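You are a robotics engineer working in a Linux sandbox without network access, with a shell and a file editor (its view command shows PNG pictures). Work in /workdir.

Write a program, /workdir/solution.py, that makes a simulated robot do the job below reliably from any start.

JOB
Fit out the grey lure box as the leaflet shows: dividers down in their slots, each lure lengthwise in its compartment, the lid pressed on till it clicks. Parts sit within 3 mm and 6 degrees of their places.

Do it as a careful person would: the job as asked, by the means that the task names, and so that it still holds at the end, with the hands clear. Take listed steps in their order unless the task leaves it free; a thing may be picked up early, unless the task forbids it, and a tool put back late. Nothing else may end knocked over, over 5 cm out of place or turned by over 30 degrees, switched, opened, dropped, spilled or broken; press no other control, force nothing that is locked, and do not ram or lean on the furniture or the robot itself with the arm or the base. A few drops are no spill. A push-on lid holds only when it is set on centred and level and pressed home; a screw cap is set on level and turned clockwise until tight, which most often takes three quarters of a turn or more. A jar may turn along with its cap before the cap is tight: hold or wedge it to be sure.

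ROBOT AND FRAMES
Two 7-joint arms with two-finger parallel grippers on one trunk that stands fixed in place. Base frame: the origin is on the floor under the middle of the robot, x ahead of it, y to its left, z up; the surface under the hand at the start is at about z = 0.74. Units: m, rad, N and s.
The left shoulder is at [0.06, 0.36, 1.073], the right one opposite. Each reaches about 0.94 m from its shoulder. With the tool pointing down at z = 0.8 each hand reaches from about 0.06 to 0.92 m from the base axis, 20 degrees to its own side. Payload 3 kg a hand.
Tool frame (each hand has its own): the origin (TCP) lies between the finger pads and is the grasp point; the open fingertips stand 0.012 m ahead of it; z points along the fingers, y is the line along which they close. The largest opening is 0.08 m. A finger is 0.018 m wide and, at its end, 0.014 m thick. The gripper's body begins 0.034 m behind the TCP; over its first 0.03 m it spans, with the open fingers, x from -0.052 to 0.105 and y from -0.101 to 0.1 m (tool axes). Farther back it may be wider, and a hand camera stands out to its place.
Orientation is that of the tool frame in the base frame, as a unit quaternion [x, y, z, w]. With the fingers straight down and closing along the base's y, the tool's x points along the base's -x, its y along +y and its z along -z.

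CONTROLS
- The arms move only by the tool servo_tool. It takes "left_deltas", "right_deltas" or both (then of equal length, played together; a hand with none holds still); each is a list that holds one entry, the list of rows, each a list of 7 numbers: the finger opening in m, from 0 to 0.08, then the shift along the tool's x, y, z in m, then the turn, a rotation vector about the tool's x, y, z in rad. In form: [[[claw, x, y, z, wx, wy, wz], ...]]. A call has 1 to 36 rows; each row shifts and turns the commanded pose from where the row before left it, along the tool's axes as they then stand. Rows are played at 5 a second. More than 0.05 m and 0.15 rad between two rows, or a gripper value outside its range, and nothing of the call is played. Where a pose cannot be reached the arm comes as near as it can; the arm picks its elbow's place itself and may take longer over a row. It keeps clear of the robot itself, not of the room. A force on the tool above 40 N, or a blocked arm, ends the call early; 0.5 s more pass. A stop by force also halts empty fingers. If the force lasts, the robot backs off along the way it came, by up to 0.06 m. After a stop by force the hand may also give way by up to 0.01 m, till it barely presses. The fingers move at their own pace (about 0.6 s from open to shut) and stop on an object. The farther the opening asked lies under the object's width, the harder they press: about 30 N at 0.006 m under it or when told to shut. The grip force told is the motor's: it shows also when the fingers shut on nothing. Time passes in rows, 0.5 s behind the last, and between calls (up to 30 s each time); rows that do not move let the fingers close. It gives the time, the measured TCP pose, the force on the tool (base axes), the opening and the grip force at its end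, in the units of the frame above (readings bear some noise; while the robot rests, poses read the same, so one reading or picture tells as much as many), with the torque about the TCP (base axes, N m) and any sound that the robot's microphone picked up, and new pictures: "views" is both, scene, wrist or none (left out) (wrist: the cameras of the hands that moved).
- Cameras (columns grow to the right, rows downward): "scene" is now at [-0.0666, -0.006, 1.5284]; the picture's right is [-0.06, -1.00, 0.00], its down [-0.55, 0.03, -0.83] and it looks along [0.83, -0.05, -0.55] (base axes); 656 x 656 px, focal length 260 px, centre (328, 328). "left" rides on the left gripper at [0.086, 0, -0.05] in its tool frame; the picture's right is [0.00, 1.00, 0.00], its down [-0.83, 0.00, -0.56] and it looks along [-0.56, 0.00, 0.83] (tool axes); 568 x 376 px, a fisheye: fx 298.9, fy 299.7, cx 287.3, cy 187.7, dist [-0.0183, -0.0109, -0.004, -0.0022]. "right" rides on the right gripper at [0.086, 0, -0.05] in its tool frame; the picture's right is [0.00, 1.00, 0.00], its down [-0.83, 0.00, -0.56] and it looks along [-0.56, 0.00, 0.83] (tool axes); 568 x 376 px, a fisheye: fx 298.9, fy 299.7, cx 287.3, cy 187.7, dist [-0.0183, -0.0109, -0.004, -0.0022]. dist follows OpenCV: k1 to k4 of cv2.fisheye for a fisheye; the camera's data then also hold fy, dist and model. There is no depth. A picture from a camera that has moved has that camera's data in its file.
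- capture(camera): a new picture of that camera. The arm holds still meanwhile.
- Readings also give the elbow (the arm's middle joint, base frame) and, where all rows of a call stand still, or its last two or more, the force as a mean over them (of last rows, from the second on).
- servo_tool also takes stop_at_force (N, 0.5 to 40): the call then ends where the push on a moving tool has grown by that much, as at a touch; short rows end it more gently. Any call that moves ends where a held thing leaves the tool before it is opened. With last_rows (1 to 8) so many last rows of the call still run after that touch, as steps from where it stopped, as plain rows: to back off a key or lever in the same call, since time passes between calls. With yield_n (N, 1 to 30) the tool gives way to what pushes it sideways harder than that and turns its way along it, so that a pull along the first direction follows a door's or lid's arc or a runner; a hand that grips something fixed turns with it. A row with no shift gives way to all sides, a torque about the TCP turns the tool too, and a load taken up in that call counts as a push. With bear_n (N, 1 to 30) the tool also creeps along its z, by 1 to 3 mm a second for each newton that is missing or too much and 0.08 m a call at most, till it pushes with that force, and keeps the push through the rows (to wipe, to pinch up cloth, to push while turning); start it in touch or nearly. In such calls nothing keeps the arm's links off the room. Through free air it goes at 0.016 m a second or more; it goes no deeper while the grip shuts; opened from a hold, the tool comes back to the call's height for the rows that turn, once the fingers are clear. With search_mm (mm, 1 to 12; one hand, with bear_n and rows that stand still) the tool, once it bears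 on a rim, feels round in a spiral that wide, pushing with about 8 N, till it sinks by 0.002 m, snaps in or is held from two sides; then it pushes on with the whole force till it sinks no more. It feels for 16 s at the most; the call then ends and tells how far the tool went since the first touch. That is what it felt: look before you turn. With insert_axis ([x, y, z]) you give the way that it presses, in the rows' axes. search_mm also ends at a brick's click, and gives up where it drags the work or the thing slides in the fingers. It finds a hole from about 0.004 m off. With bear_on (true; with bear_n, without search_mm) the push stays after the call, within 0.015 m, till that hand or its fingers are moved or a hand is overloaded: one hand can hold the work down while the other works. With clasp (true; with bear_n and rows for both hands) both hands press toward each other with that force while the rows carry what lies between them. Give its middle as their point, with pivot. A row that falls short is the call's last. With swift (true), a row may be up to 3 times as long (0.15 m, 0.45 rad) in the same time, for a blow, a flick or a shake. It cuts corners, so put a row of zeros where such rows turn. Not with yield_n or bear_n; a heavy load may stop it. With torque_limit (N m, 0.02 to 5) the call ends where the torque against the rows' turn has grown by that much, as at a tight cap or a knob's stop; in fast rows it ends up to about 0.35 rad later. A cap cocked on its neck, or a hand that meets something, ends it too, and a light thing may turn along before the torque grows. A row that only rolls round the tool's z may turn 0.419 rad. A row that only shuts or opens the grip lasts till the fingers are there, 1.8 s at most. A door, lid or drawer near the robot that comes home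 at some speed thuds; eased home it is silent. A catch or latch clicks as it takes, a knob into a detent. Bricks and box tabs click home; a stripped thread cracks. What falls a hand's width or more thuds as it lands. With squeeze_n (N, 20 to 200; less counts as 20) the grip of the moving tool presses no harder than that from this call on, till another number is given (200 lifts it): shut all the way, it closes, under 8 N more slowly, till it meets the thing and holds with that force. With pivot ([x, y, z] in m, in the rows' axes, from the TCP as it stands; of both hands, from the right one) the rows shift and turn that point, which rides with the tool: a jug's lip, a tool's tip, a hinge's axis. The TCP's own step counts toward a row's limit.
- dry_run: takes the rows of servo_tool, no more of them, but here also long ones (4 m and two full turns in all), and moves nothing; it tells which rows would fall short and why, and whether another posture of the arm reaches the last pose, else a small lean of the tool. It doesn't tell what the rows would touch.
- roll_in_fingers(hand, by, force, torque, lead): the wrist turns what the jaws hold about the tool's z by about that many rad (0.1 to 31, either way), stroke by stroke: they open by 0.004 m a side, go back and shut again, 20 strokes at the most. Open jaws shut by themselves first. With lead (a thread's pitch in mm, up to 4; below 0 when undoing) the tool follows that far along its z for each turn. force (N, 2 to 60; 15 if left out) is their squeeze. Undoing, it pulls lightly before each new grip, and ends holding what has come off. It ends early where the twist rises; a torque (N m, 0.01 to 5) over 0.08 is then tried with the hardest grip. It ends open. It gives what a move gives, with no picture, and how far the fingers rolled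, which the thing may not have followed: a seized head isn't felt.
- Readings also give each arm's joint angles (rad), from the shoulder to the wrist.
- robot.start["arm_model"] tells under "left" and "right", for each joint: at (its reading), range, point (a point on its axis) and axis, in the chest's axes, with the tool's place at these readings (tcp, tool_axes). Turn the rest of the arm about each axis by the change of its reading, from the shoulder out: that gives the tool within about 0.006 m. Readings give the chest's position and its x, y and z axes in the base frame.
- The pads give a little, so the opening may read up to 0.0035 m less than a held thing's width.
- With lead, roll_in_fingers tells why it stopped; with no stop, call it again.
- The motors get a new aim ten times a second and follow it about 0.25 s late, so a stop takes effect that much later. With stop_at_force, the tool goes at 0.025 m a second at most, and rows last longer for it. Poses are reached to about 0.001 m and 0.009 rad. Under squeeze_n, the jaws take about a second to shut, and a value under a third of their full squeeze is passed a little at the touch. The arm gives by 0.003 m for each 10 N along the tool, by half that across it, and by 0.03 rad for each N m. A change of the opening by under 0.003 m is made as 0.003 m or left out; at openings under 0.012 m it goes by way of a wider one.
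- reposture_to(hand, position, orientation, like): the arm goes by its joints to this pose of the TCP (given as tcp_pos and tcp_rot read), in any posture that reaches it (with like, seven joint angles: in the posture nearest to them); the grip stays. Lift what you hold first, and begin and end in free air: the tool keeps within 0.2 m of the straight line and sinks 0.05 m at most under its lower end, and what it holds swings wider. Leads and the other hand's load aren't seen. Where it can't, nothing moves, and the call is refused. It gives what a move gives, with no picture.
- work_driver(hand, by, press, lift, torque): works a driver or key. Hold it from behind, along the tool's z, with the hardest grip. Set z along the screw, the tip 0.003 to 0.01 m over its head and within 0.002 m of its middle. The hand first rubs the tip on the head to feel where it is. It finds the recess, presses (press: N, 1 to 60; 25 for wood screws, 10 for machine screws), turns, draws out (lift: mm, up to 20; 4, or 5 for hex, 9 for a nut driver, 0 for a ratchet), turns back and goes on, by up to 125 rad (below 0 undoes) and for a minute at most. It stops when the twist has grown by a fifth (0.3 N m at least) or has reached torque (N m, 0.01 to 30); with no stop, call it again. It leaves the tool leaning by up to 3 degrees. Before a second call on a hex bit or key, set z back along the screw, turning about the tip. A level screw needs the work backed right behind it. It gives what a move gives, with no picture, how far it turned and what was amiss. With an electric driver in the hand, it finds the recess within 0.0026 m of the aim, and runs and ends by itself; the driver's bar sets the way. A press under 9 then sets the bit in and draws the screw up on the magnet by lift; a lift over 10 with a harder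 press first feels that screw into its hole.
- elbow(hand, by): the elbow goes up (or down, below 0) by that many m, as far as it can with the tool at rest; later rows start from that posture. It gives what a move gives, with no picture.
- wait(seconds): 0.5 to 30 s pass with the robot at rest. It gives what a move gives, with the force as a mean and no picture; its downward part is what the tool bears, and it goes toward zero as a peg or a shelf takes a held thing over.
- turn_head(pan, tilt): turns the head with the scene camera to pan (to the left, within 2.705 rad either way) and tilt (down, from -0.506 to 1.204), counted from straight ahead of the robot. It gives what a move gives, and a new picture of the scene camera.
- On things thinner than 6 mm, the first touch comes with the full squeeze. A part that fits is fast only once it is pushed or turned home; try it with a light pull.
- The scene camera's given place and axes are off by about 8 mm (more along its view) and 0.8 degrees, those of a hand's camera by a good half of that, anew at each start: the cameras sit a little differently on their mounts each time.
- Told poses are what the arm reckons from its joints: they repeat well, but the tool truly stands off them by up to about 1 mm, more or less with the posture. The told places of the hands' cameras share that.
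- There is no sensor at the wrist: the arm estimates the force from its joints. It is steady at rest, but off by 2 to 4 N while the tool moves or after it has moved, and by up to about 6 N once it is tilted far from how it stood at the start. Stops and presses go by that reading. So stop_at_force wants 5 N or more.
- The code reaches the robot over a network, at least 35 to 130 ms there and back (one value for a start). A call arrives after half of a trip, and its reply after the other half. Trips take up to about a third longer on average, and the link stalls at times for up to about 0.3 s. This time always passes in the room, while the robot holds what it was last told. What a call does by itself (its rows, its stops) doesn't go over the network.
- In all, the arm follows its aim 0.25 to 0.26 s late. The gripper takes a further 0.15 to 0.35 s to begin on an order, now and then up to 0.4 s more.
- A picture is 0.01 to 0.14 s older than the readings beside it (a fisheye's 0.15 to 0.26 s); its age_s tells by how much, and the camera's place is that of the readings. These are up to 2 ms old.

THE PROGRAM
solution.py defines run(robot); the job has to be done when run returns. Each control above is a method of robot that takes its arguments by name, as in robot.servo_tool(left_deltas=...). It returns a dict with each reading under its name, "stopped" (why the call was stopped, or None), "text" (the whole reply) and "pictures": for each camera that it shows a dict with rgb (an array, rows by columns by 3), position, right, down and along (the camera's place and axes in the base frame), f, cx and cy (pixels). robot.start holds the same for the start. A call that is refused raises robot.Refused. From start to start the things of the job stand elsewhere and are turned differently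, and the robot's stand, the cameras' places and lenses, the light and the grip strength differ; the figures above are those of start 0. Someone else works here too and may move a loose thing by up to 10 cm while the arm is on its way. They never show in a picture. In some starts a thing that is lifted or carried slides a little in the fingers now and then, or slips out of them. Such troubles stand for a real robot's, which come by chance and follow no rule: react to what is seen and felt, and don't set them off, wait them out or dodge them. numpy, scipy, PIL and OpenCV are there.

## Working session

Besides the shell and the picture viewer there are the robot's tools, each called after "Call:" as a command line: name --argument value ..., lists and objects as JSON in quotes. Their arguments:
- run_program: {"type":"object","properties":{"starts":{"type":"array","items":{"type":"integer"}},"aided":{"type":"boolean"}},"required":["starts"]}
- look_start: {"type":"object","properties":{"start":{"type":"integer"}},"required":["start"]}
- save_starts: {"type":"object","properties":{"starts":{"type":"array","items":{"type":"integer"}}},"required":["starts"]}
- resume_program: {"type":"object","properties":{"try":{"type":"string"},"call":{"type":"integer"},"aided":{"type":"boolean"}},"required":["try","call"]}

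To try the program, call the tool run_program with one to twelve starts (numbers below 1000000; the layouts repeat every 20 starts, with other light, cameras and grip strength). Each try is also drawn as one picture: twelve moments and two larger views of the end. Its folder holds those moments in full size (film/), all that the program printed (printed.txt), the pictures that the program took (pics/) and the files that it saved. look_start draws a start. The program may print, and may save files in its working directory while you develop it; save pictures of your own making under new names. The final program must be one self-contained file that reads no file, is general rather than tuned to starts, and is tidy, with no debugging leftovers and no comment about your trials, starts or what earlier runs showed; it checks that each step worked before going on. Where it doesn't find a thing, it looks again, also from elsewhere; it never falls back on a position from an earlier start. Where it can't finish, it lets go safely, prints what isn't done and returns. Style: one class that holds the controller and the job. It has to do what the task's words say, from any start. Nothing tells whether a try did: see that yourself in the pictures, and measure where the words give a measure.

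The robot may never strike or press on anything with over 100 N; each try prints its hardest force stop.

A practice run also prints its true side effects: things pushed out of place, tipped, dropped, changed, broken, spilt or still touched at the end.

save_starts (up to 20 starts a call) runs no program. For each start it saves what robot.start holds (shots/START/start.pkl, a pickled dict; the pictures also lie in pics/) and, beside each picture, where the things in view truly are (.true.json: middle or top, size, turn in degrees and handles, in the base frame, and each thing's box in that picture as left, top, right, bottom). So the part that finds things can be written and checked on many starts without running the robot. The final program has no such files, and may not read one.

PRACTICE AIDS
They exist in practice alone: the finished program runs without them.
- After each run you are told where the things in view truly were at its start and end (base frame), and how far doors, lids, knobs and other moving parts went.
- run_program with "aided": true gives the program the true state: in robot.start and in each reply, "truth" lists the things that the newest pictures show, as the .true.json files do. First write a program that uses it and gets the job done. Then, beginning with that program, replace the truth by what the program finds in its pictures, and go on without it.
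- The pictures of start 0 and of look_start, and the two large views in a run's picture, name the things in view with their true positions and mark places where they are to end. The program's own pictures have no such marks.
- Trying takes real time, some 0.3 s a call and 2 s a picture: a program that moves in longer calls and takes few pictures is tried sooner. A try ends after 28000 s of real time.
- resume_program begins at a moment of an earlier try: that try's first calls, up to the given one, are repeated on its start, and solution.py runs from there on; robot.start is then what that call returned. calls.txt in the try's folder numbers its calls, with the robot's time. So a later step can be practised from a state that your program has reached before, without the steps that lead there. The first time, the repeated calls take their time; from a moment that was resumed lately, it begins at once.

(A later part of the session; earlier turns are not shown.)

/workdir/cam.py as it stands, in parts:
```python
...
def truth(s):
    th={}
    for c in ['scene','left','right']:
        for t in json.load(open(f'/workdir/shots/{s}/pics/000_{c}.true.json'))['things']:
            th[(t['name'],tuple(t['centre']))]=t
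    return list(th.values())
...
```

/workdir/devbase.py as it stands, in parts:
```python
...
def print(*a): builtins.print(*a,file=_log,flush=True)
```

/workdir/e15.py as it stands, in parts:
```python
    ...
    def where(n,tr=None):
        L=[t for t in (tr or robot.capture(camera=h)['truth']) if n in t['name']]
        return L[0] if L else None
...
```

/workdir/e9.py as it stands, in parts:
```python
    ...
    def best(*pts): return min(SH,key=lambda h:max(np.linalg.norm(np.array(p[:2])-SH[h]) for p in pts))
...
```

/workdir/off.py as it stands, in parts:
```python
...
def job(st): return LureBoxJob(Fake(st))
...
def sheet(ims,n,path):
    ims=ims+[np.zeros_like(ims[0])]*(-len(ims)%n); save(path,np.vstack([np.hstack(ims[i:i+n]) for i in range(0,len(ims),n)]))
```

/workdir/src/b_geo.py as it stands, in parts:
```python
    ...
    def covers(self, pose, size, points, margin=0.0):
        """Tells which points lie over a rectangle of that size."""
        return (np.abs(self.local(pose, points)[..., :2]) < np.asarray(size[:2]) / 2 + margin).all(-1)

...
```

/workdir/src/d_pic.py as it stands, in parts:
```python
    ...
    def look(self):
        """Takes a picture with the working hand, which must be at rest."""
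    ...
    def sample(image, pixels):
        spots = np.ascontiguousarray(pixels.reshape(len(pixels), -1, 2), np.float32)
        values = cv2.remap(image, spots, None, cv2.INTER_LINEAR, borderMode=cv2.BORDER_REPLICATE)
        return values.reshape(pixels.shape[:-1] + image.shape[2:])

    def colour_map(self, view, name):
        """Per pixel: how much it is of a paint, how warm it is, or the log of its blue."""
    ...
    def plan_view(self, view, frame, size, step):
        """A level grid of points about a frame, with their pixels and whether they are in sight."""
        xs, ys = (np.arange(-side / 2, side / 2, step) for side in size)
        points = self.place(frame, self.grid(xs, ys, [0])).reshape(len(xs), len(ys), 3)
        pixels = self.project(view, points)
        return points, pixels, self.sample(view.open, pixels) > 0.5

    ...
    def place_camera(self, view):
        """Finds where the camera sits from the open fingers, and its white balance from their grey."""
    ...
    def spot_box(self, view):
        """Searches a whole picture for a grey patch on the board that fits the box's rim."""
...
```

View /workdir/v/o.png

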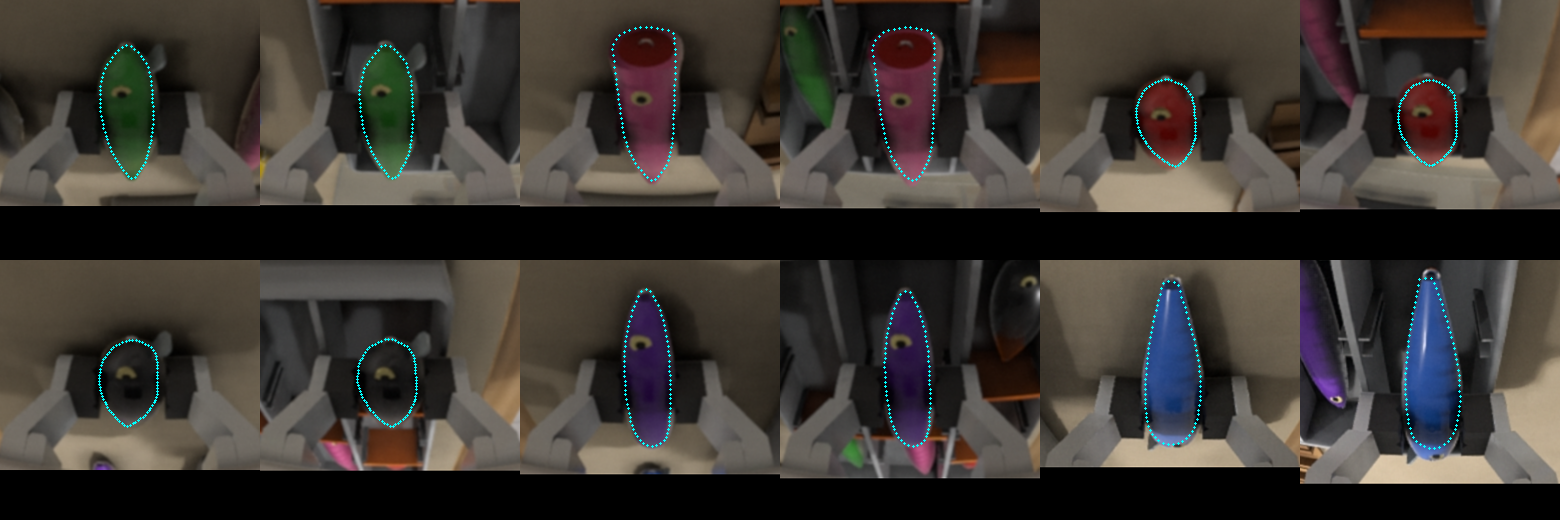

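```bash
cd /workdir && for s in 0 10 5; do grep -A6 "REL lid_over" runs/006_start$s/printed.txt | cut -c1-260; done; grep -B1 -A3 "REL div1_over" runs/006_start0/printed.txt | cut -c1-220; grep -h "held thing" runs/0*/printed.txt runs/0*/log.txt | cut -c1-200 | head; cat > t17.py <<'E'
from off import *
import time
def spot_board(j,view):
    step=2*MM; frame=np.r_[j.box[:2],j.TABLE+j.BOARD,0]; best=[]
    for turn in np.arange(-8,8.1)*DEG:
        points,pixels,in_sight=j.plan_view(view,frame+[0,0,0,j.box[3]+turn],(0.6,1.1),step)
        warmth=j.sample(j.colour_map(view,'warmth'),pixels)
        ring=j.covers(j.box,j.BOX,points,0.03)&~j.covers(j.box,j.BOX,points,0.015)
        w0=np.median(warmth[ring&in_sight])
        like=np.where(in_sight,np.where(np.abs(warmth/w0-1)<0.6,1,-1),0).astype(np.float32)
        score=cv2.blur(like,(375,150),borderType=cv2.BORDER_CONSTANT)
        best.append((score.max(),np.r_[points.reshape(-1,3)[score.argmax()],j.box[3]+turn],like,w0))
    return max(best,key=lambda b:b[0])
ims=[]
for s in range(20):
    j=job(s); st=j.robot.start
    h=min(j.SIDE,key=lambda h:abs(st[h+'_tcp_pos'][1]-0.05)); j.hand=h; j.robot.r=st
    j.place_camera(j.look()); v=j.look(); t0=time.time(); b=j.spot_box(v); t1=time.time()
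    c=np.array([t for t in truth(s) if 'grey' in t['name']][0]['centre']); c[2]=0.788
    if b is None: print(s,h,st[h+'_tcp_pos'],'no box',c); continue
    j.box=b; sc,bd,like,w0=spot_board(j,v)
    print(s,h,st[h+'_tcp_pos'],(b-np.r_[c,0])*[1000,1000,1000,57.3],round(t1-t0,1),'board',round(sc,2),(bd-b)*[1000,1000,1000,57.3],round(w0,3),round(time.time()-t1,1))
    ims.append(np.dstack([((like[::-1,::-1]+1)*127).astype(np.uint8)[::2,::2]]*3))
sheet(ims,5,'v/o.png')
E
python3 t17.py
```

```text
REL lid_over [ 0.2  0.2 11.8] 90.0 0 box [  0.   0. 808.] gap 0.0137
l [ 0.625 -0.05   0.795] err [-0.3 -0.4 11.8] [ 0.  -0.2 -0.2] F [-1.3, -1.9, 1.2] gap 0.0137 29.5 stopped in row 7 (left hand): the force on the tool changed   t 245.8
l [ 0.625 -0.05   0.785] err [ 0.3 -0.8 20.7] [ 0.  -0.3 -0.2] F [0.6, 0.3, -0.5] gap 0.0137 30.2 stopped in row 10 (left hand): the force on the tool changed ['heard: snap'] t 248.4
l still [0.6252, -0.0505, 0.8051] F [-0.1, -0.5, 2.3] gap 0.0398 0.0   t 249.6
l [ 0.625 -0.05   0.9  ] err [-0.5  1.1 -0.6] [-0.1  0.1 -0.2] F [0.2, -2.2, 0.3] gap 0.0398 0.2   t 251.0
REL lid_done [ -0.9   0.7 105.4] 90.0 0 box [  0.   0. 794.] gap 0.0398
REL lid_over [-0.  -0.3 11.7] 90.0 1 box [  0.   1. 807.] gap 0.0137
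l [0.425 0.1   0.795] err [ 1.   0.8 12.1] [ 0.6 -0.1  0.2] F [1.1, -0.5, 0.8] gap 0.0137 22.1 stopped in row 6 (left hand): the force on the tool changed   t 274.3
l [0.425 0.1   0.785] err [ 0.7  0.5 18.4] [0.3 0.  0.2] F [2.5, -0.5, -1.4] gap 0.0137 22.2 stopped in row 10 (left hand): the force on the tool passed  ['heard: snap'] t 276.9
l still [0.4263, 0.1006, 0.8039] F [2.5, 1.3, 2.2] gap 0.0399 0.2   t 278.1
l [0.425 0.1   0.9  ] err [ 0.4 -0.7  0.1] [ 0.2 -0.1  0.2] F [2.3, -0.2, 0.5] gap 0.0396 0.0   t 279.5
REL lid_done [  1.3  -0.5 106.1] 90.0 0 box [  0.   1. 794.] gap 0.0396
REL lid_over [-1.  -0.3 10.5] 90.0 0 box [  0.   0. 809.] gap 0.0138
l [0.475 0.15  0.795] err [ 0.6  0.6 11.3] [-0.2 -0.   0.2] F [0.5, 0.9, 0.5] gap 0.0138 21.9 stopped in row 7 (left hand): the force on the tool changed   t 265.5
l [0.475 0.15  0.785] err [ 0.6  0.3 18.5] [-0.2 -0.   0.2] F [1.4, -0.1, 0.6] gap 0.0138 22.1 stopped in row 8 (left hand): the force on the tool passed i ['heard: snap'] t 267.6
l still [0.4756, 0.1503, 0.8035] F [0.8, 0.5, 1.9] gap 0.0397 0.1   t 268.7
l [0.475 0.15  0.9  ] err [-0.4  0.3  0.2] [-0.2 -0.   0.2] F [1.6, -0.1, -1.2] gap 0.0397 0.0   t 270.1
REL lid_done [ -0.    0.4 106.2] 90.0 0 box [  0.   0. 794.] gap 0.0397
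r [ 0.625 -0.05   0.82 ] err [-0.4 -0.4  0. ] [-0.1 -0.2 -0.2] F [0.2, -0.3, 0.4] gap 0.0016 30.0   t 67.6
REL div1_over [-1.3  0.4 14. ] -90.0 2 box [  1.   0. 806.] gap 0.0016
r [ 0.625 -0.05   0.78 ] err [0.3 0.  6.5] [-0.2 -0.2 -0.1] F [1.9, -1.7, 0.6] gap 0.0016 30.1 stopped in row 10 (right hand): the force on the tool change  t 70.4
r still [0.6252, -0.0501, 0.7863] F [1.4, 0.0, -0.1] gap 0.0137 0.0   t 71.4
REL div1_done [-1.   1.4 68. ] -90.0 0 box [  1.   1. 772.] gap 0.0137
l [0.625 0.32  0.82 ] err [-0.6  0.3 -0.7] [-0.1 -0.1  0. ] F [2.8, 0.2, 0.2] gap 0.0 0.0 stopped in row 4 (left hand): the held thing left the tool;   t 239.3
r [ 0.475 -0.305  0.83 ] err [-0.9 -0.7  0.1] [-0.1  0.1  0. ] F [-1.5, 0.5, -0.9] gap 0.0 0.0 stopped in row 9 (right hand): the held thing left the tool;  t 136.1
r [ 0.475 -0.305  0.769] err [ 0.  -0.5 37.5] [0.2 0.2 0.1] F [-1.0, -0.6, -0.2] gap 0.0449 0.0 stopped in row 1 (right hand): the held thing left the tool;  t 208.3
r [ 0.499 -0.305  0.82 ] err [-0.6 -0.1 -0.4] [0.2 0.2 0.1] F [-1.4, 0.0, -1.1] gap 0.0 16.3 stopped in row 3 (right hand): the held thing left the tool;  t 221.0
r [ 0.534 -0.013  0.815] err [-1.3 -0.8 -0.1] [0.1 0.  0.1] F [-0.7, -0.4, -0.3] gap 0.0428 0.0 stopped in row 3 (right hand): the held thing left the tool;  t 440.4
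r [0.475 0.043 0.815] err [  0.5 -50.2  -0.4] [-0.2  0.1 -0.1] F [-2.8, 1.3, -0.1] gap 0.0 15.3 stopped in row 6 (right hand): the held thing left the tool;  t 41.4
l [0.705 0.05  0.815] err [ 0.5  0.  -0.4] [ 0.2  0.  -0.2] F [0.7, -0.2, -0.6] gap 0.0 17.3 stopped in row 4 (left hand): the held thing left the tool;   t 121.8
0 left [0.407, 0.0549, 1.0878] [-1.3  -3.3   1.66  0.46] 0.3 board 0.39 [ 50.01  -1.6  -35.66   0.  ] 0.118 0.3
1 left [0.53, 0.285, 1.0125] [-1.8  -4.23  2.62 -0.17] 0.2 board 0.43 [ 49.99  -4.15 -36.62   0.  ] 0.118 0.3
2 left [0.6002, 0.1085, 1.0085] [-2.31 -0.96 -0.79 -0.36] 0.5 board 0.38 [ 43.99  -2.28 -33.21   0.  ] 0.106 0.3
3 left [0.634, 0.1303, 1.0787] [-2.97 -1.17 -1.62  0.17] 0.2 board 0.4 [ 44.     0.13 -32.38   0.  ] 0.119 0.3
4 left [0.6768, 0.1665, 1.0637] [ 2.59 -3.71 -5.4   0.68] 0.4 board 0.35 [ 44.     0.52 -28.6    0.  ] 0.117 0.3
5 right [0.6178, -0.197, 1.0288] no box [0.47 0.15 0.79]
6 left [0.6207, 0.1792, 1.0413] [-0.6  -2.94 -1.41  0.16] 0.5 board 0.33 [ 44.     0.12 -32.59   0.  ] 0.114 0.3
7 left [0.5098, 0.2484, 1.0826] [-0.95 -0.49 -0.18 -0.21] 0.3 board 0.48 [ 46.01   1.83 -33.82   0.  ] 0.127 0.3
8 left [0.5095, 0.1774, 1.0599] [-0.72 -0.34 -2.02  0.04] 0.2 board 0.45 [ 44.     4.03 -31.98   0.  ] 0.126 0.3
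9 left [0.4821, 0.0601, 1.0388] [-2.57 -0.14 -0.93  0.3 ] 0.2 board 0.46 [ 43.99   2.23 -33.07   0.  ] 0.129 0.3
10 left [0.5032, 0.1743, 0.9984] [-2.06 -1.81 -0.4  -0.08] 0.2 board 0.41 [ 44.    -2.06 -33.6    0.  ] 0.103 0.3
11 left [0.4968, 0.1822, 1.019] [-1.91 -1.93 -2.31 -0.56] 0.3 board 0.38 [ 41.97   4.32 -31.69   1.  ] 0.119 0.3
12 left [0.6524, 0.1536, 1.0937] no box [0.47 0.05 0.79]
13 left [0.5189, 0.1197, 1.1016] [ 1.34 -0.11 -3.83 -0.22] 0.2 board 0.42 [ 44.01   3.83 -30.17   0.  ] 0.123 0.3
14 left [0.5304, 0.2215, 1.0676] [-0.44 -1.16 -1.    0.1 ] 0.2 board 0.45 [ 46.03  -1.12 -33.     1.  ] 0.112 0.3
15 left [0.4814, 0.2351, 1.038] [-4.3  -1.24 -2.88 -0.73] 0.2 board 0.38 [ 43.96   8.21 -31.12   1.  ] 0.117 0.3
16 left [0.6382, 0.1929, 1.0953] [-1.03 -2.26 -1.29 -0.1 ] 0.2 board 0.41 [ 44.    -0.08 -32.71   0.  ] 0.125 0.3
17 left [0.464, 0.2437, 1.0618] [-1.83 -0.46 -2.62 -0.29] 0.2 board 0.45 [ 44.03   5.78 -31.38   0.  ] 0.12 0.3
18 left [0.5505, 0.2766, 1.0616] [ 0.68 -0.26 -1.28 -0.21] 0.3 board 0.47 [ 46.01   3.83 -32.72   0.  ] 0.127 0.3
19 left [0.6565, 0.2394, 1.0626] no box [0.47 0.1  0.79]
```

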